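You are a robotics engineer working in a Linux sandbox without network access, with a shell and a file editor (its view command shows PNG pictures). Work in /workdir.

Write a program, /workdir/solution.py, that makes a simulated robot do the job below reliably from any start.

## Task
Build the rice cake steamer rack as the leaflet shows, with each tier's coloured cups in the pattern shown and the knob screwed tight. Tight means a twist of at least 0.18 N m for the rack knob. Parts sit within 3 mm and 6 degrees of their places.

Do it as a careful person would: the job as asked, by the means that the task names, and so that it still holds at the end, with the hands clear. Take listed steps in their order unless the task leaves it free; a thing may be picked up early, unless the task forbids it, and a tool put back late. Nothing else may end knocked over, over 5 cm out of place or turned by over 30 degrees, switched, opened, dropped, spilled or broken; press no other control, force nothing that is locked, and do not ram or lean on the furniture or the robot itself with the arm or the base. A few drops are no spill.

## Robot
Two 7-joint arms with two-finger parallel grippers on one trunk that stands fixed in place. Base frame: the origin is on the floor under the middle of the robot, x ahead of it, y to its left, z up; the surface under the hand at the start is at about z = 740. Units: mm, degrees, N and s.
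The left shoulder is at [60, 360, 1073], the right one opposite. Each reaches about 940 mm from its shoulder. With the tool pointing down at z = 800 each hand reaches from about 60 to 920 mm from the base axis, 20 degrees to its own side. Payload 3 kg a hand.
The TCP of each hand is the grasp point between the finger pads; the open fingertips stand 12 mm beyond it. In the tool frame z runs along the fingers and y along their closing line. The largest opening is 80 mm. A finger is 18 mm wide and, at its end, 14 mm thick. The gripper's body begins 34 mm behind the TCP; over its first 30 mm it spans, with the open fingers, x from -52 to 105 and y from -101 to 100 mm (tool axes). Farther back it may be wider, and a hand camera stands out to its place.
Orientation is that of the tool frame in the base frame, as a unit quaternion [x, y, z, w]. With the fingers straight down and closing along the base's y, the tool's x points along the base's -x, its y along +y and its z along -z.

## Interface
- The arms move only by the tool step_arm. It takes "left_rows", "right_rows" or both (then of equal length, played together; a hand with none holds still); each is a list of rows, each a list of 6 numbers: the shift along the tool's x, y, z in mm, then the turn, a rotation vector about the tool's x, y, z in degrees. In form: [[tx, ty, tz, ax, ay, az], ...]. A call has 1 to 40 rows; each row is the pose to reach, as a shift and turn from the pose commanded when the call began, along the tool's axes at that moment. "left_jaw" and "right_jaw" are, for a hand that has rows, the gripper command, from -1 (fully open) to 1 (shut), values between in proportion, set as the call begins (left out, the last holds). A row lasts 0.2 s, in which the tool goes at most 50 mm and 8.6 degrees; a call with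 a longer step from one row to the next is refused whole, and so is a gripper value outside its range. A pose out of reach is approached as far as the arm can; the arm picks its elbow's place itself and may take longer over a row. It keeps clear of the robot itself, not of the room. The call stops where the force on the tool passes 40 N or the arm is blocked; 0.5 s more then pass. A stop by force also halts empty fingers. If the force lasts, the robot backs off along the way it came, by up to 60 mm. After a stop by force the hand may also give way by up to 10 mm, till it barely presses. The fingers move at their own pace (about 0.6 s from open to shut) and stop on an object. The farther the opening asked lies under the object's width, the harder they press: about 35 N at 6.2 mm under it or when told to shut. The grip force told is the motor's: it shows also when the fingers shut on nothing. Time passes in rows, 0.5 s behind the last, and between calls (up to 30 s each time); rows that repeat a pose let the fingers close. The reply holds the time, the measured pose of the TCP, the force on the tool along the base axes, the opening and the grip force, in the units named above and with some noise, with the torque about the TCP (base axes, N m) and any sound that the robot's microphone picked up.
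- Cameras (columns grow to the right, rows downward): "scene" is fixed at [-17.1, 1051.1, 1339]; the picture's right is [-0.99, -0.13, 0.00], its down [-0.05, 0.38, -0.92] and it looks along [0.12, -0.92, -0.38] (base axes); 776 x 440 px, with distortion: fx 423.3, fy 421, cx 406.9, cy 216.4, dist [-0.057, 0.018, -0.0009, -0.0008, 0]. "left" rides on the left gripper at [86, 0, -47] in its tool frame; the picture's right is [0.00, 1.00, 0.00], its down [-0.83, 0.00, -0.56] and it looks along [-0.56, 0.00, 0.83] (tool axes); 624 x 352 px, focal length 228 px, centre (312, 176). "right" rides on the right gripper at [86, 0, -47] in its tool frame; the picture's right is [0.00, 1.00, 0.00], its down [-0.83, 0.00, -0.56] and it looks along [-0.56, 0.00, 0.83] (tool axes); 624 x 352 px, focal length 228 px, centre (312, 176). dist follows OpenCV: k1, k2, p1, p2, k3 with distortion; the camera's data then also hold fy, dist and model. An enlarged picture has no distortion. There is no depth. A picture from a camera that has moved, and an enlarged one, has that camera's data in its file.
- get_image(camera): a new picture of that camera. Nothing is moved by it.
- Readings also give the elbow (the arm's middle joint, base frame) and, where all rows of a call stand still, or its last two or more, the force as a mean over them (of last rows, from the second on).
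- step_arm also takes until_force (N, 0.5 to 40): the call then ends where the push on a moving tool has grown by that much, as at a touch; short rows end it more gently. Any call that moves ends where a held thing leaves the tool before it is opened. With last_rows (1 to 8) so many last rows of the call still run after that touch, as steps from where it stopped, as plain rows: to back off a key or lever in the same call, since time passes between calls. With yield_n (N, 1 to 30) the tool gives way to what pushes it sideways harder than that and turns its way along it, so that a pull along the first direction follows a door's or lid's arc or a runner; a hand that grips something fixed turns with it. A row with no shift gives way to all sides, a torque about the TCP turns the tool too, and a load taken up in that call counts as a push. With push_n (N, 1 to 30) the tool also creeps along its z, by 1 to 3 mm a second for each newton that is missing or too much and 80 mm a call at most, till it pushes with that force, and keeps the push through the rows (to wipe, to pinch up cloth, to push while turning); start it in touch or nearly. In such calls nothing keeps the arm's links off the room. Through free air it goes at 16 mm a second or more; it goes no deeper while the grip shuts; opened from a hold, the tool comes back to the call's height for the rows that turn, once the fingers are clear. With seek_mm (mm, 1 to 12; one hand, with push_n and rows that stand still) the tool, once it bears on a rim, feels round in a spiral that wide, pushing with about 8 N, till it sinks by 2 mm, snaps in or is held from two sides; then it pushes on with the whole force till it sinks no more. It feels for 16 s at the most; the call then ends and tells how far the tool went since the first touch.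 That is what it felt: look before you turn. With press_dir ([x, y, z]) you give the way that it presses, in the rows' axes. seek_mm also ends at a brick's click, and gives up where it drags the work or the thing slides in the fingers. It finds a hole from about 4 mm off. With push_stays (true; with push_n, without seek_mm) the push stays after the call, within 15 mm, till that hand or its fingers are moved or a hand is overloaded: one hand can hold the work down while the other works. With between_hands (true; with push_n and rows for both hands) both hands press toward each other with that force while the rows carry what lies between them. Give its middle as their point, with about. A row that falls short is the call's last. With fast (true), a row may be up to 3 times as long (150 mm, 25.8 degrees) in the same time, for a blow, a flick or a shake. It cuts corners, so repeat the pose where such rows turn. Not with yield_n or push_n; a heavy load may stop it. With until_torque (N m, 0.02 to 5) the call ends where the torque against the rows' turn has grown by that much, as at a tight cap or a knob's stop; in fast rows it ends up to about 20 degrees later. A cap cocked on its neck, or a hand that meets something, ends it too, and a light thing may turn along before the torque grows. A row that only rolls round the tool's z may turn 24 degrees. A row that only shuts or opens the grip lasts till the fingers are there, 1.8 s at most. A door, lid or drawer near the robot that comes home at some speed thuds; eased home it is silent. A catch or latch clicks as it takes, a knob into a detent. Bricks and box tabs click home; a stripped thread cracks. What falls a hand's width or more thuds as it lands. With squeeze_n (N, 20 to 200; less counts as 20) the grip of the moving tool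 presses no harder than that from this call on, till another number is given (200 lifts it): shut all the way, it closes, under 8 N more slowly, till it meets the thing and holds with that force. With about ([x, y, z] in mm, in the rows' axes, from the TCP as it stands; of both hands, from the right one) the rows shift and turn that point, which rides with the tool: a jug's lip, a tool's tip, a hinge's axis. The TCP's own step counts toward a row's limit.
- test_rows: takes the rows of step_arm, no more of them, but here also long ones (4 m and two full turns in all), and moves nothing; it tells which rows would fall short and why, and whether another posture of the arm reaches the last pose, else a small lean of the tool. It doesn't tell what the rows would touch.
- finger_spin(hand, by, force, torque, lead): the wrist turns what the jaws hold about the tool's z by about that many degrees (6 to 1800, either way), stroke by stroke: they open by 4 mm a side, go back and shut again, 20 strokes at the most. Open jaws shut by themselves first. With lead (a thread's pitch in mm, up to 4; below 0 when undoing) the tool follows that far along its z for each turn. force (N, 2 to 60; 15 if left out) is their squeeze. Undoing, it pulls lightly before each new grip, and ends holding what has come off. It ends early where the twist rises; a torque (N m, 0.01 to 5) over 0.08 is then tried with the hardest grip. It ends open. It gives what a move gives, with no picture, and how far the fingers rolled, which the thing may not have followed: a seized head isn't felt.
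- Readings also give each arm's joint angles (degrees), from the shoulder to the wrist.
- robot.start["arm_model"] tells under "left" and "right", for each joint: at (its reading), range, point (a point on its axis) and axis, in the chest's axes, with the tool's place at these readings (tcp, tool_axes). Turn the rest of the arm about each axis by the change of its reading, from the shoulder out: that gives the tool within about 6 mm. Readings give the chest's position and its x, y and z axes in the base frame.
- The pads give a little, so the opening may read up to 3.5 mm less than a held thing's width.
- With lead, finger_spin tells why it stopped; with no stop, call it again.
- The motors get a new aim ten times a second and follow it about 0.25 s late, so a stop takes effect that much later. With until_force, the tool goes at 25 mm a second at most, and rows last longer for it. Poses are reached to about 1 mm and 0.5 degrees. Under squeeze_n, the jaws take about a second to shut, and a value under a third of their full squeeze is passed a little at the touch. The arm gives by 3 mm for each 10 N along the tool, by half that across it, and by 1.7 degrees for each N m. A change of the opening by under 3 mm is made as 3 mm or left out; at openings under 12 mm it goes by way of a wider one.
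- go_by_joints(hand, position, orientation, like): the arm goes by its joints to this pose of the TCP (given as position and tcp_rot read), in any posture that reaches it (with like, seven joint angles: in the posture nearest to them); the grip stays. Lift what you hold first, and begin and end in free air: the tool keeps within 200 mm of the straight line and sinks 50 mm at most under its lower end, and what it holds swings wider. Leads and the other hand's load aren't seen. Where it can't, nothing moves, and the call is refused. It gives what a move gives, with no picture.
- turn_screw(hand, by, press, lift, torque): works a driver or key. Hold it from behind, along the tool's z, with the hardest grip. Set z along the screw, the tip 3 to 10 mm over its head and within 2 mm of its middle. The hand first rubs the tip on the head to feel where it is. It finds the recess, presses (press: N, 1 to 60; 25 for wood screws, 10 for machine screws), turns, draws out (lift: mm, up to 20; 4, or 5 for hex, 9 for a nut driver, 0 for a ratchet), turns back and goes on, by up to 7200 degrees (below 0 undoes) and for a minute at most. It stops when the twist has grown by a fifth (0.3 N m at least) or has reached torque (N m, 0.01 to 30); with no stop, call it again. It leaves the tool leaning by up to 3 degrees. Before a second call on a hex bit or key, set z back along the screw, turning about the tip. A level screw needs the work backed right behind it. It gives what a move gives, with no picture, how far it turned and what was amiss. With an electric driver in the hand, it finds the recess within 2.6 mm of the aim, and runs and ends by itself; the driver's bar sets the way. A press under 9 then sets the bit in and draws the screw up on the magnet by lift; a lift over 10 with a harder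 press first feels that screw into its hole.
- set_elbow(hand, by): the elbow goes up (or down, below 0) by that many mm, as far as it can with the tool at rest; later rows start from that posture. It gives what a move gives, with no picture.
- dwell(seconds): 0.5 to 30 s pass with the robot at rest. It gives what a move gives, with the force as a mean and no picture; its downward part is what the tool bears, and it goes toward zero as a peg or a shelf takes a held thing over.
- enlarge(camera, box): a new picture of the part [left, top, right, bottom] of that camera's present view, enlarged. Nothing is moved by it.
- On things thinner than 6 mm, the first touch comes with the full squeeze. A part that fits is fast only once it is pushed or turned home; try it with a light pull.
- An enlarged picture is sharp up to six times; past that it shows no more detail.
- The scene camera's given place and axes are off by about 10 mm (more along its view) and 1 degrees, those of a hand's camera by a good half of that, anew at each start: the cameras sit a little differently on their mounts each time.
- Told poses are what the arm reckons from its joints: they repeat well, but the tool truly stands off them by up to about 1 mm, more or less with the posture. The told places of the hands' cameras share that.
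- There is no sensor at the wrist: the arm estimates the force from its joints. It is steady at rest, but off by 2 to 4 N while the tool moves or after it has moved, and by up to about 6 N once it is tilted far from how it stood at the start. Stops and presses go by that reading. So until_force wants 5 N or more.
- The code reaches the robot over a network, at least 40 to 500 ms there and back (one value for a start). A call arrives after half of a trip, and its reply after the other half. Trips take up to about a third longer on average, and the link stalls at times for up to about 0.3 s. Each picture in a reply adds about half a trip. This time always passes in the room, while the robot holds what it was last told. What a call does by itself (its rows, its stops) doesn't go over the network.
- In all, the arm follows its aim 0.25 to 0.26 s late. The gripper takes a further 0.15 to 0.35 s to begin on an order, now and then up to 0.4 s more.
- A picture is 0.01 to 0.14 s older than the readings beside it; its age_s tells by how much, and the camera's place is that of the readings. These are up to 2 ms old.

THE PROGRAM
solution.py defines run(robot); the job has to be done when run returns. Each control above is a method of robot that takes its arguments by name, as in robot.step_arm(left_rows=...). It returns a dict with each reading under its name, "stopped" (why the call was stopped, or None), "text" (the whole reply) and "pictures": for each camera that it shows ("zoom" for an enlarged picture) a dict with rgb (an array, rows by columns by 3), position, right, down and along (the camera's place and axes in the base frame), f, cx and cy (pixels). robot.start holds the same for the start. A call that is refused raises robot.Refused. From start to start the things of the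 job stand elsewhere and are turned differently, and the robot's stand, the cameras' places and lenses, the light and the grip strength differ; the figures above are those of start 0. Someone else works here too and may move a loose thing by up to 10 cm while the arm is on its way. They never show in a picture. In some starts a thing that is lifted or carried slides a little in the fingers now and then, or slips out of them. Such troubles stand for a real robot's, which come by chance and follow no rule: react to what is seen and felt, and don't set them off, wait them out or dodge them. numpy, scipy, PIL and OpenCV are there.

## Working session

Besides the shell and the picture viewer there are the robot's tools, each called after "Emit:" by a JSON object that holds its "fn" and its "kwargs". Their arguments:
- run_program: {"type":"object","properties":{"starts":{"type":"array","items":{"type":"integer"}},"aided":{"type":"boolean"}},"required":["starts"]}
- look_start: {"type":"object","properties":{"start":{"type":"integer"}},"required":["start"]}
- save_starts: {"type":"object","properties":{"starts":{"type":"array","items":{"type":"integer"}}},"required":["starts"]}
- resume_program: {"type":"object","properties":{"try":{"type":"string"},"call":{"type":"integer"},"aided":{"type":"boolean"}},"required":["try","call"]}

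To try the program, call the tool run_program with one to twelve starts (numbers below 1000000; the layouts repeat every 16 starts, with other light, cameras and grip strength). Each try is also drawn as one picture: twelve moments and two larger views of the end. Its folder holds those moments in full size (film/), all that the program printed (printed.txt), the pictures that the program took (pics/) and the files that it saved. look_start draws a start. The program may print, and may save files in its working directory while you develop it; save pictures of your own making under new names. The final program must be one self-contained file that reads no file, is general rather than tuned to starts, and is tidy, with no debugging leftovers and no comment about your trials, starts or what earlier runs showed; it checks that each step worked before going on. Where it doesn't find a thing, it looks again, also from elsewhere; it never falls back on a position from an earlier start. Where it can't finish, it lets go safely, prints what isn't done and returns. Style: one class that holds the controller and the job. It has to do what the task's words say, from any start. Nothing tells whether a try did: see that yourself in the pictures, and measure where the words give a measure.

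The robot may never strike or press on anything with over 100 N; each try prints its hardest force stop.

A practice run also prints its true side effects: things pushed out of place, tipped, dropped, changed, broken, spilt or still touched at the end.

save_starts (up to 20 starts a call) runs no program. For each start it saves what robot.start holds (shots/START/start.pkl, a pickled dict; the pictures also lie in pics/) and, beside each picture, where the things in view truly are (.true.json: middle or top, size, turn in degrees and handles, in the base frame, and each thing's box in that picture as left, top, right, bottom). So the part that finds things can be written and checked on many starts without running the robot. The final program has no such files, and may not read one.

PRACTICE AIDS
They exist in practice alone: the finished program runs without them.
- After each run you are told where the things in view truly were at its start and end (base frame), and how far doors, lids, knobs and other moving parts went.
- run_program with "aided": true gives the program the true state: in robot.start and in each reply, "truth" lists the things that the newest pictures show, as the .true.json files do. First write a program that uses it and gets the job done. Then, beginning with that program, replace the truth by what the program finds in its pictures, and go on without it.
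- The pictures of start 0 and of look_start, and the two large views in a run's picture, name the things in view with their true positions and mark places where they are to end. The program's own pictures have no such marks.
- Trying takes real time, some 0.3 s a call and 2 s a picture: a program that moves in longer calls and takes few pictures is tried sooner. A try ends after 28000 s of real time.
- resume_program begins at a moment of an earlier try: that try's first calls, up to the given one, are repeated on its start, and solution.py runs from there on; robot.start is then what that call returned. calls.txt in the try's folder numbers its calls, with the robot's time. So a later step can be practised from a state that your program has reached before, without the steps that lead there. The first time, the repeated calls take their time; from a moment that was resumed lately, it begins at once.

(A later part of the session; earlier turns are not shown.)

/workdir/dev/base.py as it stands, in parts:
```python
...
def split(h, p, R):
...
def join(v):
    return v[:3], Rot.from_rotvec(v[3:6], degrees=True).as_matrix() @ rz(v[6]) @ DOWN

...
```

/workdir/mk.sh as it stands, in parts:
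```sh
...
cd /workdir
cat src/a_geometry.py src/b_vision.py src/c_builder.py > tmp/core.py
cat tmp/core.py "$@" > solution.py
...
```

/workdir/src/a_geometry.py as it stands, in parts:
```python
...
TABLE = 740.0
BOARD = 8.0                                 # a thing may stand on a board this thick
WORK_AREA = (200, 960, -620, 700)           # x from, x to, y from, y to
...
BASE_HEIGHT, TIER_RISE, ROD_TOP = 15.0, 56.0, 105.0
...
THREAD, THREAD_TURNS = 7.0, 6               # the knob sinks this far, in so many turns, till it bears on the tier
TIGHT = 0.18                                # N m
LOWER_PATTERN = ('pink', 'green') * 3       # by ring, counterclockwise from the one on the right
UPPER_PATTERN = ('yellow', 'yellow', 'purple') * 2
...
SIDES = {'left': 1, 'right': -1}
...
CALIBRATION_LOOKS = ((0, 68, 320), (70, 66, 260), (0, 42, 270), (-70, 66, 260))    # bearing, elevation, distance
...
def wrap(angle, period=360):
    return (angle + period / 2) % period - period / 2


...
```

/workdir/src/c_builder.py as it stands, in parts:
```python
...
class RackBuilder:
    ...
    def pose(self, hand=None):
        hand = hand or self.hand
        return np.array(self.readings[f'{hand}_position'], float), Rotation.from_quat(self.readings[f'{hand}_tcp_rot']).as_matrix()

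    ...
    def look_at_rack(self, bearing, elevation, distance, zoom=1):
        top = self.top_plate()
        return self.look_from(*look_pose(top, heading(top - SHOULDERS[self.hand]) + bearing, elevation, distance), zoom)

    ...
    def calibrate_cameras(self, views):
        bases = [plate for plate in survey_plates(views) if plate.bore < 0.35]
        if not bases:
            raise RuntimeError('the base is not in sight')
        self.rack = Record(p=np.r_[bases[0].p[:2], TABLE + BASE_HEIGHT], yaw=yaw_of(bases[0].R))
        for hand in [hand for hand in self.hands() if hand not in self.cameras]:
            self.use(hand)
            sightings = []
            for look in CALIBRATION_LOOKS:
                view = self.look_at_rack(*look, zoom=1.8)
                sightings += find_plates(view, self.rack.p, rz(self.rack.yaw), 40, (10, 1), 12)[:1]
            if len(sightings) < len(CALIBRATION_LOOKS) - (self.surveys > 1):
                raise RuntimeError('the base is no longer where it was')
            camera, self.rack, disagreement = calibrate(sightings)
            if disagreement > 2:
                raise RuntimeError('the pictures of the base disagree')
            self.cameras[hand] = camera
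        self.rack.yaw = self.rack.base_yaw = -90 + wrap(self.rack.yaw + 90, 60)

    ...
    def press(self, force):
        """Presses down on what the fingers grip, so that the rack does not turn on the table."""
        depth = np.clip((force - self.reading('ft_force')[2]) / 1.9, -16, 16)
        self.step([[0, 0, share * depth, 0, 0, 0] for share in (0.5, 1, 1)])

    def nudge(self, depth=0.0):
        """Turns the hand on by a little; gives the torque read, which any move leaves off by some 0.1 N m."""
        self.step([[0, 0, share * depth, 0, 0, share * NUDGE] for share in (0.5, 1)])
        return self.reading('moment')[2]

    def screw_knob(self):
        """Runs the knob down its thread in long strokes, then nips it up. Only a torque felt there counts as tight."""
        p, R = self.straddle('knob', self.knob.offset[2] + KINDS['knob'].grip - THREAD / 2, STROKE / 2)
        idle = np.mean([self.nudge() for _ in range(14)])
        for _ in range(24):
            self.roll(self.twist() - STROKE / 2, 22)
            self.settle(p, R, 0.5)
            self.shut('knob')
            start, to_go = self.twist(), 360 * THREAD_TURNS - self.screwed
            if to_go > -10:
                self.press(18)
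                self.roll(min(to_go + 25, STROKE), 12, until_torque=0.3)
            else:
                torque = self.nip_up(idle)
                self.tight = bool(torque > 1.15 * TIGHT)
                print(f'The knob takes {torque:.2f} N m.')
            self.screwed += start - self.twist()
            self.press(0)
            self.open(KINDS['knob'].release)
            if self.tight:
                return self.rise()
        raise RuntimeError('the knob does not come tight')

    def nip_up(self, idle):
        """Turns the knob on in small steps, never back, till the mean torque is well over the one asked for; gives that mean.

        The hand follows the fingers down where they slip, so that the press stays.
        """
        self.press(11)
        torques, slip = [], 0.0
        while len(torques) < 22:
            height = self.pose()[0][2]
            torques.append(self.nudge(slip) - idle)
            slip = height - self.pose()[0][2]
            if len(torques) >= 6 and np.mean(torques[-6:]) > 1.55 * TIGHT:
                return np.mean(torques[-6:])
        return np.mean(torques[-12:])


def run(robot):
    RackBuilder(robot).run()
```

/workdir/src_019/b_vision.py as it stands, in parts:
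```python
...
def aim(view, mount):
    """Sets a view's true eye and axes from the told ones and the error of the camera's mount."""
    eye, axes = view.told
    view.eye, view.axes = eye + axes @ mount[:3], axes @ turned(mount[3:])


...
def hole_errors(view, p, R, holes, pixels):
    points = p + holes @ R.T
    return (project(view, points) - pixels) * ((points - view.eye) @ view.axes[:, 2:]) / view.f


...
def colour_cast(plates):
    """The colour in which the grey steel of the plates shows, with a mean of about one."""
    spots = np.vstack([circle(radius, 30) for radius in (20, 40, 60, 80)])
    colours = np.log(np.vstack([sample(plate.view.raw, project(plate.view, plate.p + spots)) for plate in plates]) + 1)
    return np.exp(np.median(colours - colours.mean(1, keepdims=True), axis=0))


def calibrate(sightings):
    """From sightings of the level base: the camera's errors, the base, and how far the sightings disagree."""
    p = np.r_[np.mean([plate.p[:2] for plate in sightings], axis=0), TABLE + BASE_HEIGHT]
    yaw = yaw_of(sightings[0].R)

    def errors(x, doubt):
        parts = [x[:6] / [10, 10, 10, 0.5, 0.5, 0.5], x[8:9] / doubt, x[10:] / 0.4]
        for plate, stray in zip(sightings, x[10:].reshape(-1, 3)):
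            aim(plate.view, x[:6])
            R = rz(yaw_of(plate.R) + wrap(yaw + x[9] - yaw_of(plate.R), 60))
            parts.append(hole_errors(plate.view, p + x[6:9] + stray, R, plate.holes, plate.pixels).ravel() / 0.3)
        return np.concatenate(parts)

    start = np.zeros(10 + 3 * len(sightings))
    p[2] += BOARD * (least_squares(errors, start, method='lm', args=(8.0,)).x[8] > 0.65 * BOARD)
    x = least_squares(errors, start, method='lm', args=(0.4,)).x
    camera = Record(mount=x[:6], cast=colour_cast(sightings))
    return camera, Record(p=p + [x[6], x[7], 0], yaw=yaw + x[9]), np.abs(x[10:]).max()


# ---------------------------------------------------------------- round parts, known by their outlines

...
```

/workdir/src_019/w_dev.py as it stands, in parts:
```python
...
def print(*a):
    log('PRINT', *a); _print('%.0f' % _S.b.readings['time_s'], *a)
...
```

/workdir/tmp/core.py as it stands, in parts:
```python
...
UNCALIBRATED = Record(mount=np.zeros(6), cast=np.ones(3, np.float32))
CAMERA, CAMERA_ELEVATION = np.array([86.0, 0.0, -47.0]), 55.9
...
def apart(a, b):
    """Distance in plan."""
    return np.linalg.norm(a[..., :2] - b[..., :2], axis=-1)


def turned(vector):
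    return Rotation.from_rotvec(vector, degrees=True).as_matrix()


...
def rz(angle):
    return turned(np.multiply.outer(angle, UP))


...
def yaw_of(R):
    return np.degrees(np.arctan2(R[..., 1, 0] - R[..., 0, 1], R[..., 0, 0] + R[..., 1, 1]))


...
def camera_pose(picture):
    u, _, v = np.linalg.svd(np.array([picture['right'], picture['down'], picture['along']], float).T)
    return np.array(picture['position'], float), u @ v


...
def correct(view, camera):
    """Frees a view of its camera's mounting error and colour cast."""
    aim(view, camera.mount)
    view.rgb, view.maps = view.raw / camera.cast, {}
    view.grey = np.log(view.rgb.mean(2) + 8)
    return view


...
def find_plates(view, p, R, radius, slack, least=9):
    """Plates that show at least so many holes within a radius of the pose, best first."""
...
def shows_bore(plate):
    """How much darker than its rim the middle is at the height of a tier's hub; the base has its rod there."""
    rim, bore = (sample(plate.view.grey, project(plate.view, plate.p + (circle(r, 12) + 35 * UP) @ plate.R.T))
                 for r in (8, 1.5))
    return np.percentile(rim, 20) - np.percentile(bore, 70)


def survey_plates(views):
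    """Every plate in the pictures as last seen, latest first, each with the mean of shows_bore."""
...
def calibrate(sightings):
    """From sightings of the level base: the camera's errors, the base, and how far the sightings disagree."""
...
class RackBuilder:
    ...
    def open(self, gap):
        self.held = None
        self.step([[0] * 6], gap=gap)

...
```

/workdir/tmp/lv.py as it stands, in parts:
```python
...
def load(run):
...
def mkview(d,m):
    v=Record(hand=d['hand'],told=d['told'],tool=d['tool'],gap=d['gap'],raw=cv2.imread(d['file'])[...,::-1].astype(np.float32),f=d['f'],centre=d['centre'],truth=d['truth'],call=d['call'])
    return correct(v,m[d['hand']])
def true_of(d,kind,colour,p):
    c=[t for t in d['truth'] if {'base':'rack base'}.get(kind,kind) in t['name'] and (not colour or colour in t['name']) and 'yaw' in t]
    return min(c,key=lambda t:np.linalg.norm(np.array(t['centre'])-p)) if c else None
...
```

View /workdir/runs/021_start268/film.png

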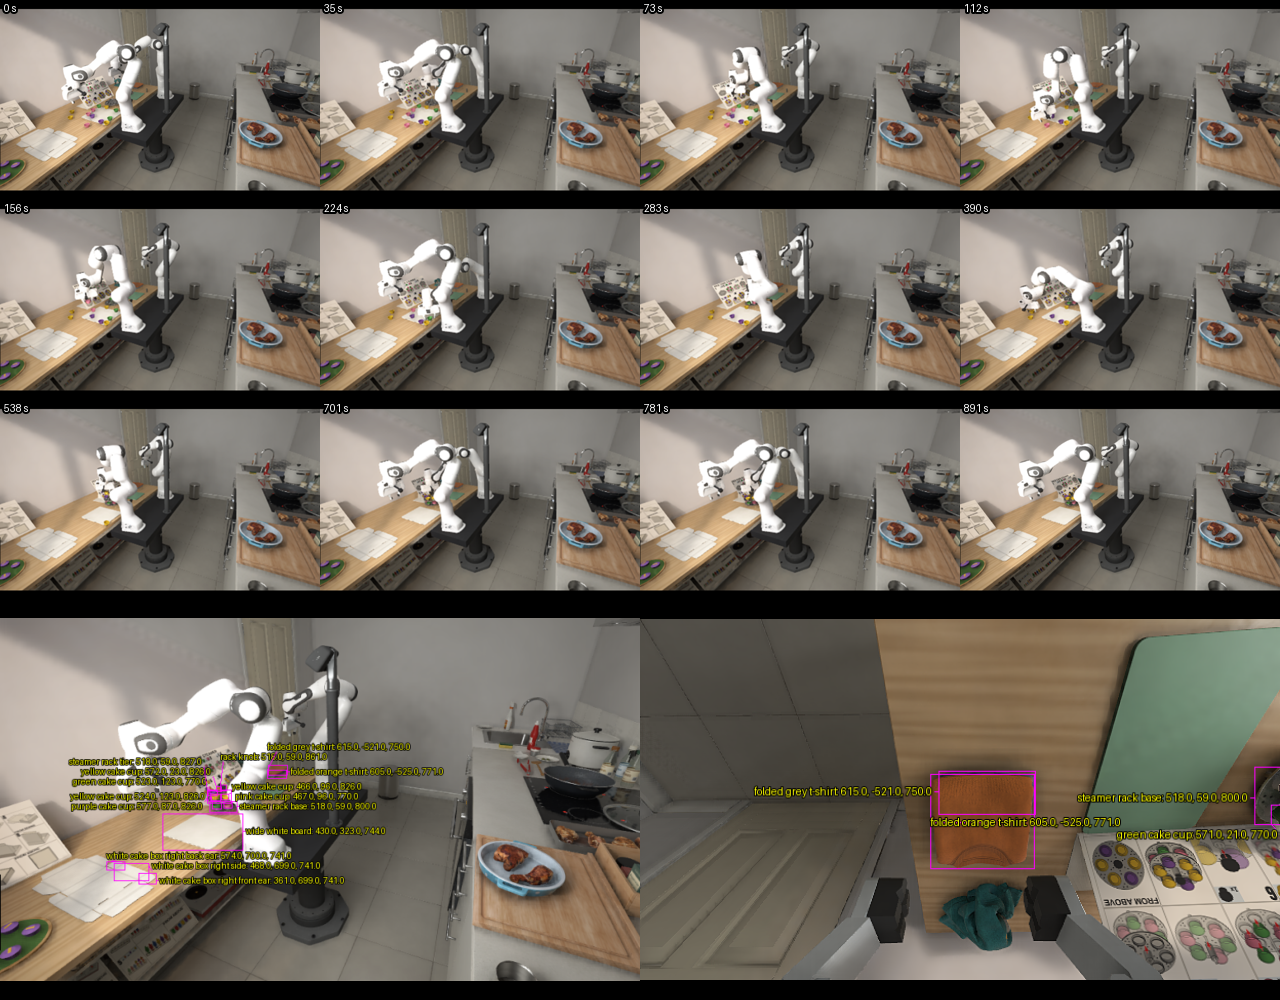

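```bash
cd /workdir; ls runs/021_start217 | head; cat runs/021_start217/printed.txt; grep -n -v -E "step_arm$" runs/021_start217/calls.txt | awk '{printf "%s:%s:%s ", $1,$2,substr($4,1,3)} END {print ""}' | cut -c1-2500; grep -i -E "stop|force" runs/021_start336/calls.txt | head
```

```text
calls.txt
film
film.png
pics
printed.txt
solution.py
Setback: the base is no longer where it was
Setback: the rack is not in sight
Setback: no green cup is in sight and in reach
Setback: the rack is not in sight
Setback: no green cup is in sight and in reach
Setback: the rack is not in sight
Setback: the rack is not in sight
Setback: the rack is not in sight
Setback: the rack is not in sight
Setback: the rack is not in sight
The knob takes 0.38 N m.
The rack is built.
3:3:4.7:get 5:5:7.2:get 7:7:9.8:get 9:9:12.2:get 12:12:17.7:get 14:14:20.0:get 16:16:22.6:get 18:18:24.7:get 20:20:28.9:enl 22:22:32.1:enl 24:24:35.4:enl 26:26:38.8:enl 28:28:41.5:get 30:30:44.6:get 32:32:47.2:get 34:34:50.3:get 37:37:55.3:get 39:39:57.6:get 41:41:60.1:get 43:43:62.5:get 45:45:66.4:enl 47:47:69.5:enl 49:49:72.9:enl 51:51:76.3:enl 54:54:85.3:enl 56:56:88.5:enl 58:58:91.8:enl 60:60:95.2:enl 62:62:99.5:get 64:64:102.6:get 66:66:120.2:get 68:68:122.6:enl 77:77:137.7:get 85:85:147.9:get 88:88:151.6:get 90:90:154.1:get 92:92:156.5:enl 98:98:168.6:get 103:103:175.6:get 106:106:179.5:get 109:109:186.6:get 111:111:189.0:enl 117:117:201.7:get 119:119:205.4:get 121:121:208.6:get 123:123:210.8:get 125:125:214.0:get 127:127:217.3:get 129:129:220.7:get 131:131:224.9:get 133:133:228.1:get 134:134:228.4:get 141:141:245.5:get 143:143:247.9:get 145:145:250.6:get 147:147:252.9:get 150:150:258.1:get 152:152:260.6:get 154:154:263.1:get 156:156:265.5:get 158:158:269.1:get 160:160:272.3:get 162:162:290.4:get 164:164:292.9:enl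 171:171:305.7:get 179:179:316.0:get 182:182:319.7:get 184:184:322.6:get 186:186:325.1:enl 192:192:338.4:get 197:197:345.5:get 200:200:348.9:get 202:202:351.5:get 204:204:354.8:get 206:206:357.4:get 208:208:359.5:get 211:211:364.7:get 213:213:367.1:get 215:215:369.6:get 217:217:371.9:get 219:219:375.7:get 221:221:378.9:get 223:223:381.1:get 225:225:384.2:get 227:227:387.6:get 229:229:391.0:get 231:231:395.3:get 233:233:398.4:get 235:235:402.6:get 237:237:405.1:get 239:239:407.7:get 241:241:410.0:get 244:244:415.0:get 246:246:417.3:get 248:248:420.0:get 250:250:423.1:get 252:252:426.0:get 254:254:429.2:get 257:257:452.7:get 259:259:458.4:get 261:261:460.8:get 263:263:463.5:get 265:265:465.8:get 268:268:472.0:get 270:270:474.3:get 272:272:476.8:get 274:274:479.9:get 276:276:483.5:get 278:278:486.7:get 280:280:503.1:go_ 283:283:510.2:get 285:285:512.1:get 287:287:514.5:enl 295:295:528.9:get 297:297:531.9:get 299:299:535.1:get 301:301:537.3:get 303:303:540.5:get 305:305:543.9:get 307:307:547.3:get 309:309:551.5:get 311:311:554.7:get 312:312:555.0:get 319:319:571.6:get 321:321:574.0:get 323:323:576.7:get 325:325:579.0:get 328:328:585.0:get 330:330:587.3:get 332:332:589.8:get 334:334:592.1:get 336:336:595.4:get 338:338:598.5:get 340:340:614.7:get 342:342:616.4:get 344:344:618.8:enl 350:350:629.8:get 357:357:639.2:get 360:360:642.8:get 363:363:652.3:get 365:365:655.0:enl 378:378:674.1:get 380:380:677.9:get 382:382:681.1:get 384:384:683.3:get 386:38
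```

```bash
cd /workdir; cat > tmp/ends.py <<'E'
import glob,sys,cv2,numpy as np
tiles=[]
for r in sorted(glob.glob('/workdir/runs/%s_*'%sys.argv[1])):
    F=sorted(glob.glob(r+'/pics/*.png'),key=lambda x:int(x.split('/')[-1].split('_')[0]))
    im=cv2.imread(F[-1])[66:256,192:432]; im=cv2.resize(np.clip(im*(150/np.percentile(im,70)),0,255).astype(np.uint8),None,fx=1.6,fy=1.6,interpolation=cv2.INTER_CUBIC)
    cv2.putText(im,r.split('start')[1],(3,22),0,.7,(0,0,255),2); tiles.append(im)
while len(tiles)%4: tiles.append(0*tiles[0])
cv2.imwrite('/workdir/tmp/ends.png',np.vstack([np.hstack(tiles[i:i+4]) for i in range(0,len(tiles),4)]))
E
python tmp/ends.py 021
python - <<'E'
import glob,cv2,numpy as np
ims=[cv2.imread(glob.glob('/workdir/runs/021_start217/pics/%03d_*.png'%k)[0]) for k in (106,117,119,121,123,125)]
cv2.imwrite('/workdir/tmp/m.png',np.vstack([np.hstack(ims[i:i+2]) for i in (0,2,4)]))
E
cat runs/021_start217/pics/119_*.json
```

```text
Traceback (most recent call last):
  File "<stdin>", line 2, in <module>
IndexError: list index out of range
cat: 'runs/021_start217/pics/119_*.json': No such file or directory
```

View /workdir/tmp/ends.png

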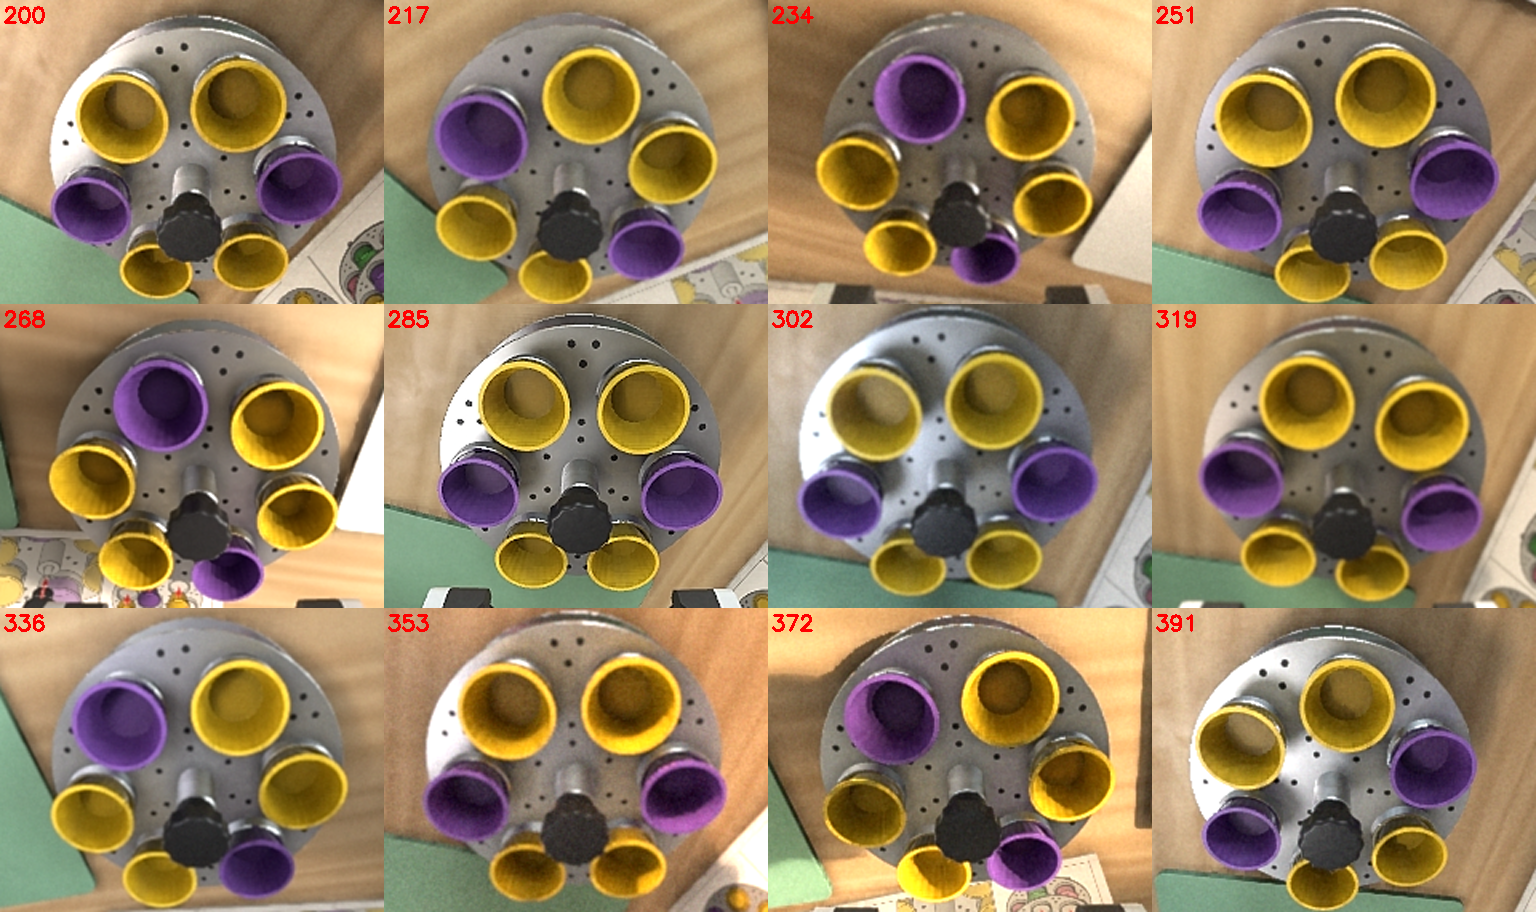

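View /workdir/tmp/m.png

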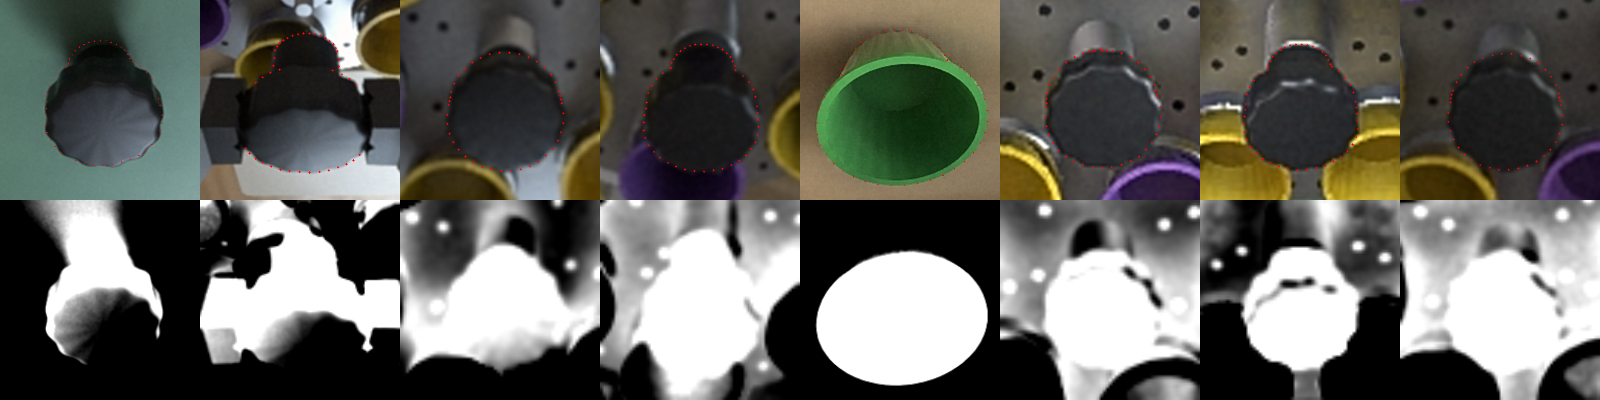

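```bash
cd /workdir; ls runs/021_start217/pics | grep png | sort -n | head -70 | tr '\n' ' '; cat > tmp/lu.py <<'E'
"""load an unaided run: views by call number"""
import sys,glob,json,cv2
sys.path.insert(0,'/workdir/tmp')
from core import *
np.set_printoptions(precision=1,suppress=True,linewidth=200)
def files(run):
    F=[x for x in sorted(glob.glob(f'/workdir/runs/{run}/pics/*.png'),key=lambda x:int(x.split('/')[-1].split('_')[0])) if '/000_' not in x]
    C=[int(l.split()[0]) for l in open(f'/workdir/runs/{run}/calls.txt') if l.split()[-1] in('get_image','enlarge')]
    assert len(F)==len(C),(len(F),len(C))
    return dict(zip(C,F))
E
cd tmp; python - <<'E'
from lu import *
F=files('021_start217')
ims=[cv2.imread(F[k]) for k in (106,117,119,121,123,125)]
cv2.imwrite('/workdir/tmp/m.png',np.vstack([np.hstack(ims[i:i+2]) for i in (0,2,4)]))
print(open(F[119][:-3]+'json').read(), F[119]); print(open(F[45][:-3]+'json').read(),F[45])
E
```

```text
000_left.png 000_right.png 000_scene.png 003_left.png 006_left.png 008_left.png 011_left.png 015_right.png 017_right.png 019_right.png 022_right.png 025_zoom.png 027_zoom.png 030_zoom.png 032_zoom.png 035_right.png 037_right.png 040_right.png 042_right.png 046_left.png 048_left.png 051_left.png 053_left.png 056_zoom.png 058_zoom.png 061_zoom.png 063_zoom.png 067_zoom.png 070_zoom.png 072_zoom.png 075_zoom.png 077_right.png 080_right.png 083_right.png 085_zoom.png 096_right.png 105_right.png 109_right.png 111_right.png 113_zoom.png 120_right.png 126_right.png 130_right.png 133_left.png 135_zoom.png 143_left.png 145_left.png 147_left.png 149_left.png 152_left.png 154_left.png 156_left.png 158_left.png 161_left.png 162_left.png 170_left.png 172_left.png 174_left.png 176_left.png 180_right.png 182_right.png 184_right.png 186_right.png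 188_right.png 191_right.png 194_right.png 196_zoom.png 204_right.png 212_right.png 215_right.png {"position": [497.0, -116.2, 1010.9], "right": [0.4265, 0.9045, -0.0001], "down": [0.8598, -0.4053, 0.3107], "along": [0.281, -0.1325, -0.9505], "f": 228.4, "cx": 312.0, "cy": 176.0, "age_s": 0.085} /workdir/runs/021_start217/pics/145_left.png
{"position": [497.1, -78.8, 1051.4], "right": [0.707, 0.7072, 0.0035], "down": [0.6545, -0.6562, 0.3755], "along": [0.2678, -0.2632, -0.9268], "f": 411.0, "cx": 312.0, "cy": 176.0, "age_s": 0.097} /workdir/runs/021_start217/pics/056_zoom.png
```

View /workdir/tmp/m.png

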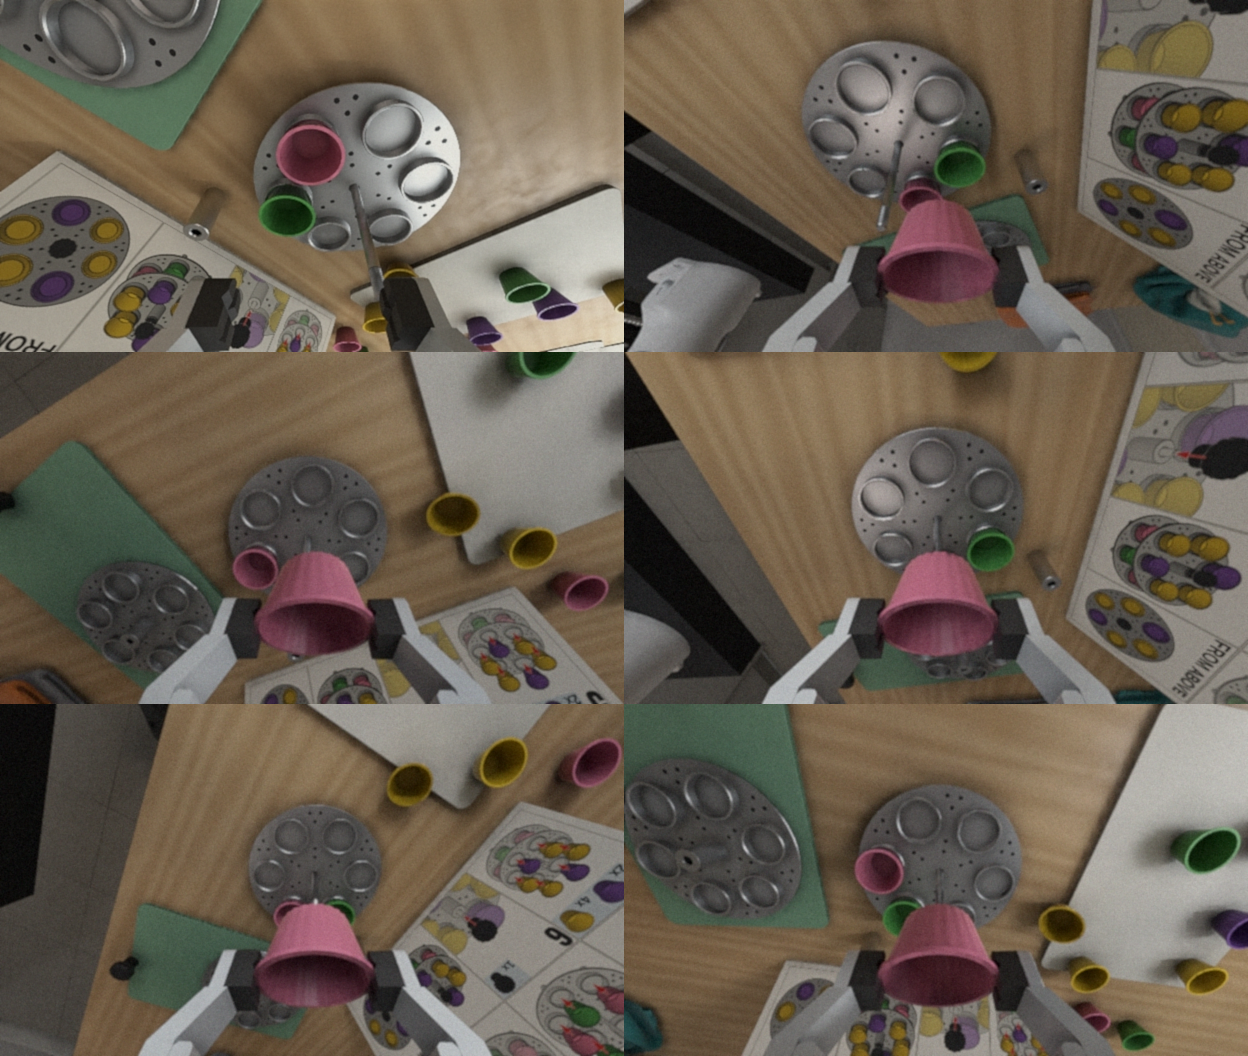

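```bash
cd /workdir/tmp; cat >> lu.py <<'E'
def pic(f):
    d=json.load(open(f[:-3]+'json')); d['rgb']=cv2.imread(f)[...,::-1]; return d
def view(f,hand,cam=UNCALIBRATED,gap=80):
    p=pic(f); told=camera_pose(p)
    M=np.array([[0,1,0],[-.83,0,-.56],[-.56,0,.83]]).T; u,_,v=np.linalg.svd(M); M=u@v
    R=told[1]@M.T
    v=Record(hand=hand,told=told,tool=(told[0]-R@CAMERA,R),gap=gap,raw=np.asarray(p['rgb'],np.float32),f=p['f'],centre=np.array([p['cx'],p['cy']])-.5)
    return correct(v,cam)
E
python - <<'E'
from lu import *
F=files('021_start217')
for calls,hs in (((3,5,7,9,12,14,16,18),'LLLLRRRR'),((28,30,32,34,37,39,41,43),'RRRRLLLL')):
    V=[view(F[k],h) for k,h in zip(calls,hs)]
    for p in survey_plates(V): print(p.p,'%.1f bore %.2f n%d'%(yaw_of(p.R),p.bore,p.count))
    print()
P=np.array([586,-166,755.])
for calls in ((20,22,24,26),(45,47,49,51),(54,56,58,60)):
    S=[]
    for k in calls:
        s=find_plates(view(F[k],'left'),P,rz(-90.),40,(10,1),12)[:1]; S+=s
        print(k,[(q.p,round(yaw_of(q.R),1),q.count) for q in s])
    if len(S)>2:
        cam,rack,d=calibrate(S); print(cam.mount.round(2).tolist(),rack,d)
ims=[cv2.imread(F[k]) for k in (20,22,24,26,45,47,49,51)]
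cv2.imwrite('/workdir/tmp/m.png',cv2.resize(np.vstack([np.hstack(ims[i:i+4]) for i in (0,4)]),None,fx=.6,fy=.6))
E
```

```text
[ 607.5 -428.7  766.6] -12.2 bore 0.98 n27
[ 588.9 -169.   769.3] -30.3 bore 0.03 n30

[ 582.1 -163.5  750.7] -29.9 bore -0.04 n14
[ 607.1 -428.6  767. ] -12.2 bore 0.82 n26

20 [(array([ 588.4, -167.9,  768.4]), np.float64(-90.4), np.int64(30))]
22 [(array([ 588.4, -166.1,  768.6]), np.float64(-90.4), np.int64(30))]
24 []
26 [(array([ 585.4, -166.7,  768.5]), np.float64(-90.4), np.int64(29))]
[-0.02, -4.12, 12.35, 0.28, 0.39, -0.0] namespace(p=array([ 586.9, -165.9,  755. ]), yaw=np.float64(-90.25623896404235)) 0.2223023800508546
45 [(array([ 585.3, -161.9,  753.1]), np.float64(-89.9), np.int64(30))]
47 [(array([ 581.9, -165.7,  753.3]), np.float64(-90.0), np.int64(30))]
49 [(array([ 586.3, -163. ,  751.7]), np.float64(-89.8), np.int64(30))]
51 [(array([ 589.2, -163.4,  753.4]), np.float64(-90.0), np.int64(29))]
[-0.31, 1.88, -0.37, -0.43, -0.36, 0.06] namespace(p=array([ 586.2, -166. ,  755. ]), yaw=np.float64(-90.1643054616518)) 0.33334740943551266
54 [(array([ 587.9, -167.8,  768.5]), np.float64(-90.4), np.int64(30))]
56 [(array([ 588.8, -165.9,  768.6]), np.float64(-90.4), np.int64(30))]
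58 []
60 [(array([ 585.3, -166.8,  768.4]), np.float64(-90.4), np.int64(29))]
[0.65, -0.85, 5.06, 0.28, 0.31, 0.11] namespace(p=array([ 586.9, -165.7,  763. ]), yaw=np.float64(-90.39173295898247)) 0.09755907767860156
```

View /workdir/tmp/m.png

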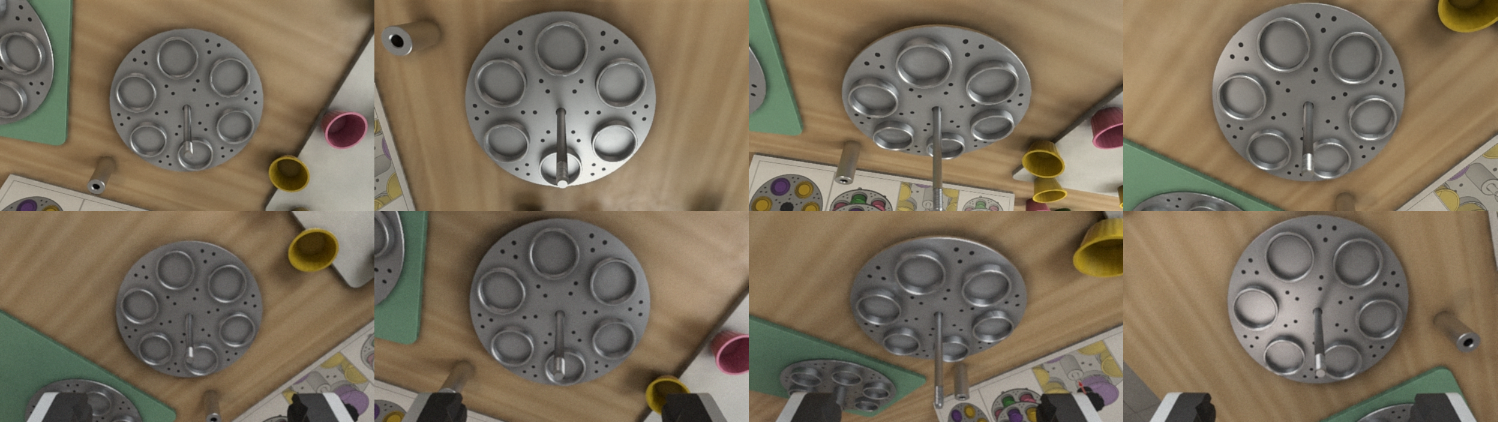

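```bash
cd /workdir/tmp; python - <<'E'
import pickle,glob
from core import *
np.set_printoptions(precision=1,suppress=True,linewidth=200)
M={}
for r in sorted(glob.glob('/workdir/runs/0[12][0-9]_*/views.pkl')):
    V,c=pickle.load(open(r,'rb')); s=int(r.split('start')[1].split('/')[0])
    for h,k in c.items():
        if hasattr(k,'mount'): M[s,h]=k.mount
    # jumps of the base
    last=None
    for v in V:
        b=[t for t in v['truth'] if 'rack base' in t['name']]
        if b:
            p=np.array(b[0]['centre'])
            if last is not None and np.linalg.norm(p-last)>15: print(r[14:25],'base',last,p,'t',round(v['time']))
            last=p
A=np.array(list(M.values())); print(len(A),'sd',A.std(0).round(2).tolist(),'max',np.abs(A).max(0).round(2).tolist()); print(np.sort(A[:,2]))
E
cd /workdir; grep -h -A22 "SURVEY [2-9]" runs/01[6-9]*/dev.txt runs/020*/dev.txt | grep -c "T.tilt"
```

```text
020_start57 base [ 586. -166.  800.] [ 540. -217.  800.] t 37
020_start69 base [579.  29. 800.] [650.  38. 800.] t 40
62 sd [3.07, 3.56, 6.35, 0.37, 0.32, 0.36] max [6.9, 11.85, 12.91, 0.84, 0.7, 0.86]
[-12.9 -11.6 -11.4 -11.4 -10.8 -10.8 -10.7  -9.6  -9.4  -9.4  -9.3  -8.7  -8.2  -8.2  -7.4  -6.6  -5.4  -4.9  -4.7  -4.3  -4.3  -4.3  -3.9  -3.7  -3.7  -3.5  -3.4  -3.   -2.8  -2.7  -2.6  -2.2  -2.2
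  -0.9  -0.3  -0.    0.1   0.1   0.5   0.9   1.    1.1   1.6   1.7   1.8   2.6   3.7   3.9   4.    4.4   4.5   4.8   5.7   5.9   6.4   6.6   6.8   8.8   9.   10.6  11.   11.7]
719
```

```bash
cd /workdir; cp -r src src_021; python - <<'E'
def sub(f,a,b):
    s=open(f).read(); assert s.count(a)==1,(s.count(a),a); open(f,'w').write(s.replace(a,b))
A,B,C='src/a_geometry.py','src/b_vision.py','src/c_builder.py'
s=open(B).read()
i,j=s.index("def calibrate(sightings):"),s.index("# ---------------------------------------------------------------- round parts")
s=s[:i]+'''def sight_base(view, rack):
    """The base in the picture of an uncalibrated camera, which may be well nearer or farther than it tells."""
    plates = [plate for depth in (0, -9, 9)
              for plate in find_plates(view, rack.p + depth * view.axes[:, 2], rz(rack.yaw), 40, (10, 1), 12)]
    return max(plates, key=lambda plate: plate.count, default=None)


def calibrate(sightings):
    """From sightings of the base on the table: the camera's errors, the base, and how far the sightings disagree."""
    p = np.r_[np.mean([plate.p[:2] for plate in sightings], axis=0), TABLE + BASE_HEIGHT]
    yaw = yaw_of(sightings[0].R)

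    def errors(x):
        parts = [x[:6] / [10, 10, 10, 0.5, 0.5, 0.5], x[8:9] / 0.4, x[10:] / 0.4]
        for plate, stray in zip(sightings, x[10:].reshape(-1, 3)):
            aim(plate.view, x[:6])
            R = rz(yaw_of(plate.R) + wrap(yaw + x[9] - yaw_of(plate.R), 60))
            parts.append(hole_errors(plate.view, p + x[6:9] + stray, R, plate.holes, plate.pixels).ravel() / 0.3)
        return np.concatenate(parts)

    x = least_squares(errors, np.zeros(10 + 3 * len(sightings)), method='lm').x
    camera = Record(mount=x[:6], cast=colour_cast(sightings))
    return camera, Record(p=p + [x[6], x[7], 0], yaw=yaw + x[9]), np.abs(x[10:]).max()


'''+s[j:]
open(B,'w').write(s)
sub(C,'''            sightings = []
            for look in CALIBRATION_LOOKS:
                view = self.look_at_rack(*look, zoom=1.8)
                sightings += find_plates(view, self.rack.p, rz(self.rack.yaw), 40, (10, 1), 12)[:1]
''','''            sightings = [plate for look in CALIBRATION_LOOKS
                         if (plate := sight_base(self.look_at_rack(*look, zoom=1.8), self.rack))]
''')
sub(A,"BOARD = 8.0                                 # a thing may stand on a board this thick","BOARD = 8.0                                 # a loose part may stand on a board this thick")
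E
python --version; ./mk.sh src/w_dev.py; cd tmp; cat > cal2.py <<'E'
from lv import *
import time
runs=[r.split('/')[-1] for r in sorted(glob.glob('/workdir/runs/019_*')+glob.glob('/workdir/runs/020_*'))][int(sys.argv[1])::2]
for run in runs:
    V,m=load(run); out=[]
    Z=[d for d in V[8:34] if 400<d['f']<420]
    for h in SIDES:
        D=[d for d in Z if d['hand']==h][-4:]; T=true_of(D[0],'base',None,np.zeros(3))
        for extra in (-15,15):
            def mk(d):
                v=mkview(d,m); e=np.array([4,-5,extra])*1.0
                v.told=(v.eye-v.axes@e,v.axes); return correct(v,UNCALIBRATED)
            rack=Record(p=np.r_[np.array(T['centre'][:2])+[6,-6],755.],yaw=T['yaw'])
            S=[sight_base(mk(d),rack) for d in D]; n=[s.count if s else 0 for s in S]; S=[s for s in S if s]
            cam,r,dis=calibrate(S)
            sv=[p for p in survey_plates([mk(d) for d in V[:8] if d['hand']==h]) if p.bore<.35]
            out.append('%d e%.1f sv%d'%(min(n),np.abs(cam.mount[:3]-[4,-5,extra]).max(),len(sv)))
    print(run,' | '.join(out),flush=True)
E
(python cal2.py 0 > c0.txt 2>&1 & python cal2.py 1 > c1.txt 2>&1; wait); cat c0.txt c1.txt
```

```text
Python 3.13.15
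 1510  9616 76877 solution.py
019_start36 27 e0.1 sv1 | 27 e0.1 sv1 | 30 e0.1 sv1 | 30 e0.1 sv1
019_start39 29 e0.4 sv2 | 29 e0.4 sv2 | 30 e0.1 sv0 | 30 e0.2 sv0
019_start44 30 e0.6 sv1 | 30 e0.6 sv1 | 29 e0.3 sv1 | 29 e0.2 sv1
019_start48 27 e0.2 sv1 | 27 e0.2 sv1 | 27 e0.1 sv1 | 27 e0.1 sv1
019_start53 30 e0.2 sv1 | 30 e0.2 sv1 | 30 e0.1 sv1 | 30 e0.1 sv1
019_start60 30 e0.0 sv2 | 30 e0.0 sv2 | 30 e0.0 sv1 | 30 e0.0 sv1
020_start50 30 e0.1 sv1 | 30 e0.1 sv1 | 30 e0.2 sv1 | 30 e0.2 sv1
020_start52 26 e0.0 sv1 | 26 e0.0 sv1 | 30 e0.1 sv1 | 30 e0.2 sv1
020_start55 29 e0.1 sv1 | 30 e0.1 sv1 | 30 e0.1 sv0 | 30 e0.2 sv1
020_start58 30 e0.2 sv2 | 30 e0.2 sv2 | 30 e0.2 sv0 | 30 e0.4 sv1
020_start61 30 e0.1 sv1 | 30 e0.1 sv1 | 28 e0.3 sv1 | 27 e0.2 sv1
020_start69 30 e0.2 sv1 | 30 e0.2 sv1 | 30 e0.2 sv1 | 30 e0.2 sv1
019_start38 30 e0.1 sv1 | 30 e0.1 sv1 | 27 e0.2 sv1 | 27 e0.1 sv1
019_start42 30 e0.2 sv1 | 29 e0.3 sv1 | 30 e0.1 sv1 | 30 e0.1 sv1
019_start45 30 e0.1 sv1 | 30 e0.1 sv1 | 26 e0.2 sv1 | 26 e0.2 sv1
019_start49 30 e0.1 sv1 | 30 e0.1 sv1 | 30 e0.2 sv1 | 30 e0.1 sv1
019_start56 30 e0.2 sv2 | 30 e0.2 sv1 | 30 e0.1 sv1 | 30 e0.1 sv1
019_start63 28 e0.1 sv1 | 28 e0.1 sv1 | 26 e0.1 sv1 | 26 e0.0 sv1
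020_start51 30 e0.1 sv1 | 30 e0.1 sv1 | 26 e0.0 sv1 | 26 e0.0 sv1
020_start54 30 e0.1 sv1 | 30 e0.1 sv1 | 30 e0.4 sv1 | 30 e0.4 sv1
020_start57 27 e0.1 sv1 | 27 e0.1 sv1 | 28 e0.1 sv1 | 28 e0.1 sv1
020_start59 30 e0.1 sv1 | 30 e0.0 sv1 | 29 e0.2 sv1 | 29 e0.3 sv1
020_start62 29 e0.1 sv1 | 29 e0.2 sv1 | 30 e0.1 sv1 | 30 e0.1 sv1
020_start76 30 e0.1 sv1 | 30 e0.1 sv1 | 30 e0.1 sv1 | 30 e0.1 sv1
```

```bash
cd /workdir/tmp; cat > cal3.py <<'E'
from lv import *
runs=[r.split('/')[-1] for r in sorted(glob.glob('/workdir/runs/019_*')+glob.glob('/workdir/runs/020_*'))][int(sys.argv[1])::2]
rng=np.random.default_rng(int(sys.argv[1]))
for run in runs:
    V,m=load(run); out=[]
    T=[t for d in V[:8] for t in d['truth'] if 'rack base' in t['name']][0]
    for k in range(3):
        E={h:(rng.uniform(-1,1,3)*[7,8,14],rng.uniform(-.8,.8,3)) for h in SIDES}
        def mk(d):
            v=mkview(d,m); e,r=E[d['hand']]; ax=v.axes@turned(-r)
            v.told=(v.eye-ax@e,ax); return correct(v,UNCALIBRATED)
        out.append(' '.join('%s%.2f'%('B' if apart(p.p,np.array(T['centre']))<40 else 't',p.bore) for p in survey_plates([mk(d) for d in V[:8]])))
    D=[d for d in V[8:34] if 400<d['f']<420][-8:]
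    S=[sight_base(mkview(d,m),Record(p=np.r_[true_of(d,'base',None,np.zeros(3))['centre'][:2],755.],yaw=T['yaw'])) for d in D]
    print(run[-2:],' | '.join(out),' close',' '.join('%.2f'%shows_bore(s) for s in S if s),flush=True)
E
(python cal3.py 0 > c0.txt 2>&1 & python cal3.py 1 > c1.txt 2>&1; wait); cat c0.txt c1.txt
```

```text
36 t1.30 B-0.12 | t1.30 B-0.19 | t1.30 B-0.12  close 0.04 0.03 -0.04 -0.02 -0.07 -0.05 -0.32 0.06
39 B0.11 t0.77 | B0.11 t0.77 | B0.11 t0.76  close -0.11 0.03 -0.09 0.03 -0.08 0.01 -0.59 0.05
44 B-0.15 t1.61 | B-0.22 t1.45 | B-0.15 t1.62  close -0.11 -0.05 -0.14 0.00 -0.12 -0.12 -0.42 -0.22
48 t1.22 B-0.16 | t1.22 B-0.16 | t1.22 B-0.16  close -0.53 -0.17 -0.15 0.01 -0.17 -0.43 -0.25 0.29
53 t1.59 B-0.27 | t1.59 B-0.29 | t1.60 B-0.27  close -0.18 -0.21 -0.15 -0.08 -0.07 -0.04 -0.40 -0.14
60 B0.01 t1.28 | B0.01 t1.27 | B0.01 t1.28  close -0.23 -0.17 -0.26 -0.03 -0.03 -0.03 -0.32 -0.08
50 B-0.08 t1.46 | t1.48 B-0.08 | t1.47 B-0.08  close -0.13 -0.24 -0.36 -0.08 -0.11 -0.27 -0.40 -0.07
52 t1.41 B-0.09 | t1.40 B-0.11 | t1.41 B-0.10  close -0.14 -0.15 -0.05 -0.10 -0.27 -0.27 -0.31 -0.05
55 B0.05 t1.53 | B-0.03 t1.54 | B0.05 t1.55  close -0.06 0.12 -0.35 -0.16 -0.29 0.03 -0.80 0.01
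58 t0.97 B-0.08 | t0.96 B-0.08 | B-0.08 t0.97  close -0.04 0.07 -0.35 -0.23 -0.09 0.01 -0.49 -0.12
61 t1.18 B-0.26 | t1.18 B-0.25 | t1.18 B-0.26  close -0.18 -0.01 -0.25 -0.22 -0.29 -0.25 -0.39 -0.28
69 t1.56 B-0.27 | t1.56 B-0.20 | t1.56 B-0.21  close -0.14 -0.31 -0.38 -0.22 -0.13 0.14 -0.23 -0.13
38 t1.33 B-0.29 | B-0.29 t1.33 | t1.33 B-0.29  close -0.10 0.02 -0.08 -0.07 -0.09 -0.15 -0.40 -0.41
42 t1.22 B-0.35 | t1.22 B-0.35 | t1.31 B-0.30  close -0.37 -0.41 -0.21 -0.11 -0.24 -0.37 -0.26 -0.27
45 t0.71 B0.12 | t0.71 B0.12 | t0.72 B0.06  close -0.23 0.03 -0.24 -0.12 -0.15 -0.34 -0.38 0.11
49 t1.26 B0.02 | t1.27 B0.02 | t1.27 B0.02  close -0.01 -0.10 -0.17 -0.28 -0.35 -0.03 -0.48 -0.23
56 B-0.17 t1.46 | B-0.17 t1.46 | B-0.17 t1.20  close 0.09 0.13 -0.27 0.00 -0.13 0.08 -0.52 -0.16
63 B-0.15 t1.45 | B-0.16 t1.46 | B-0.16 t1.46  close -0.23 0.03 -0.15 0.07 -0.16 -0.37 -0.28 0.06
51 t0.89 B-0.23 | t0.89 B-0.23 | t0.89 B-0.23  close -0.35 -0.18 -0.09 -0.06 -0.17 -0.36 -0.45 -0.31
54 B-0.22 t1.34 | t1.34 B-0.22 | B-0.22 t1.34  close -0.03 0.02 -0.11 -0.10 0.01 -0.19 -0.33 -0.34
57 t0.86 B-0.11 | t0.87 B-0.11 | t0.86 B-0.11  close -0.12 0.01 -0.54 0.01 -0.20 -0.04 -0.36 -0.13
59 B-0.31 t1.74 | B-0.31 t1.81 | B-0.31 t1.73  close -0.22 -0.07 -0.20 -0.15 -0.06 -0.31 -0.27 -0.31
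62 t1.07 B-0.06 | t1.09 B-0.04 | t1.08 B-0.05  close -0.04 -0.27 -0.15 -0.03 -0.08 -0.01 -0.54 -0.06
76 B-0.09 t1.70 | B-0.09 t1.70 | B-0.09 t1.70  close -0.26 -0.20 -0.02 -0.04 -0.10 -0.47 -0.19 0.01
```

```bash
cd /workdir; python - <<'E'
def sub(f,a,b):
    s=open(f).read(); assert s.count(a)==1,(s.count(a),a); open(f,'w').write(s.replace(a,b))
A,B,C='src/a_geometry.py','src/b_vision.py','src/c_builder.py'
sub(A,"TIGHT = 0.18                                # N m\n","TIGHT = 1.25 * 0.18                         # N m, with a margin on what is asked\n")
sub(C,"self.tight = bool(torque > 1.15 * TIGHT)","self.tight = bool(torque > TIGHT)")
s=open(C).read()
i,j=s.index("    def nip_up("),s.index("def run(robot):")
s=s[:i]+'''    def nip_up(self, idle):
        """Turns the knob on in small steps, never back, till it is tight; gives the mean torque of the last steps.

        The hand follows the fingers down where they slip, so that the press stays.
        """
        self.press(11)
        torques, slip = [], 0.0
        while len(torques) < 6 or len(torques) < 12 and np.mean(torques[-6:]) <= TIGHT:
            height = self.pose()[0][2]
            torques.append(self.nudge(slip) - idle)
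            slip = height - self.pose()[0][2]
        return np.mean(torques[-6:])


'''+s[j:]
open(C,'w').write(s)
E
./mk.sh src/w_dev.py
```

```text
 1508  9617 76825 solution.py
```

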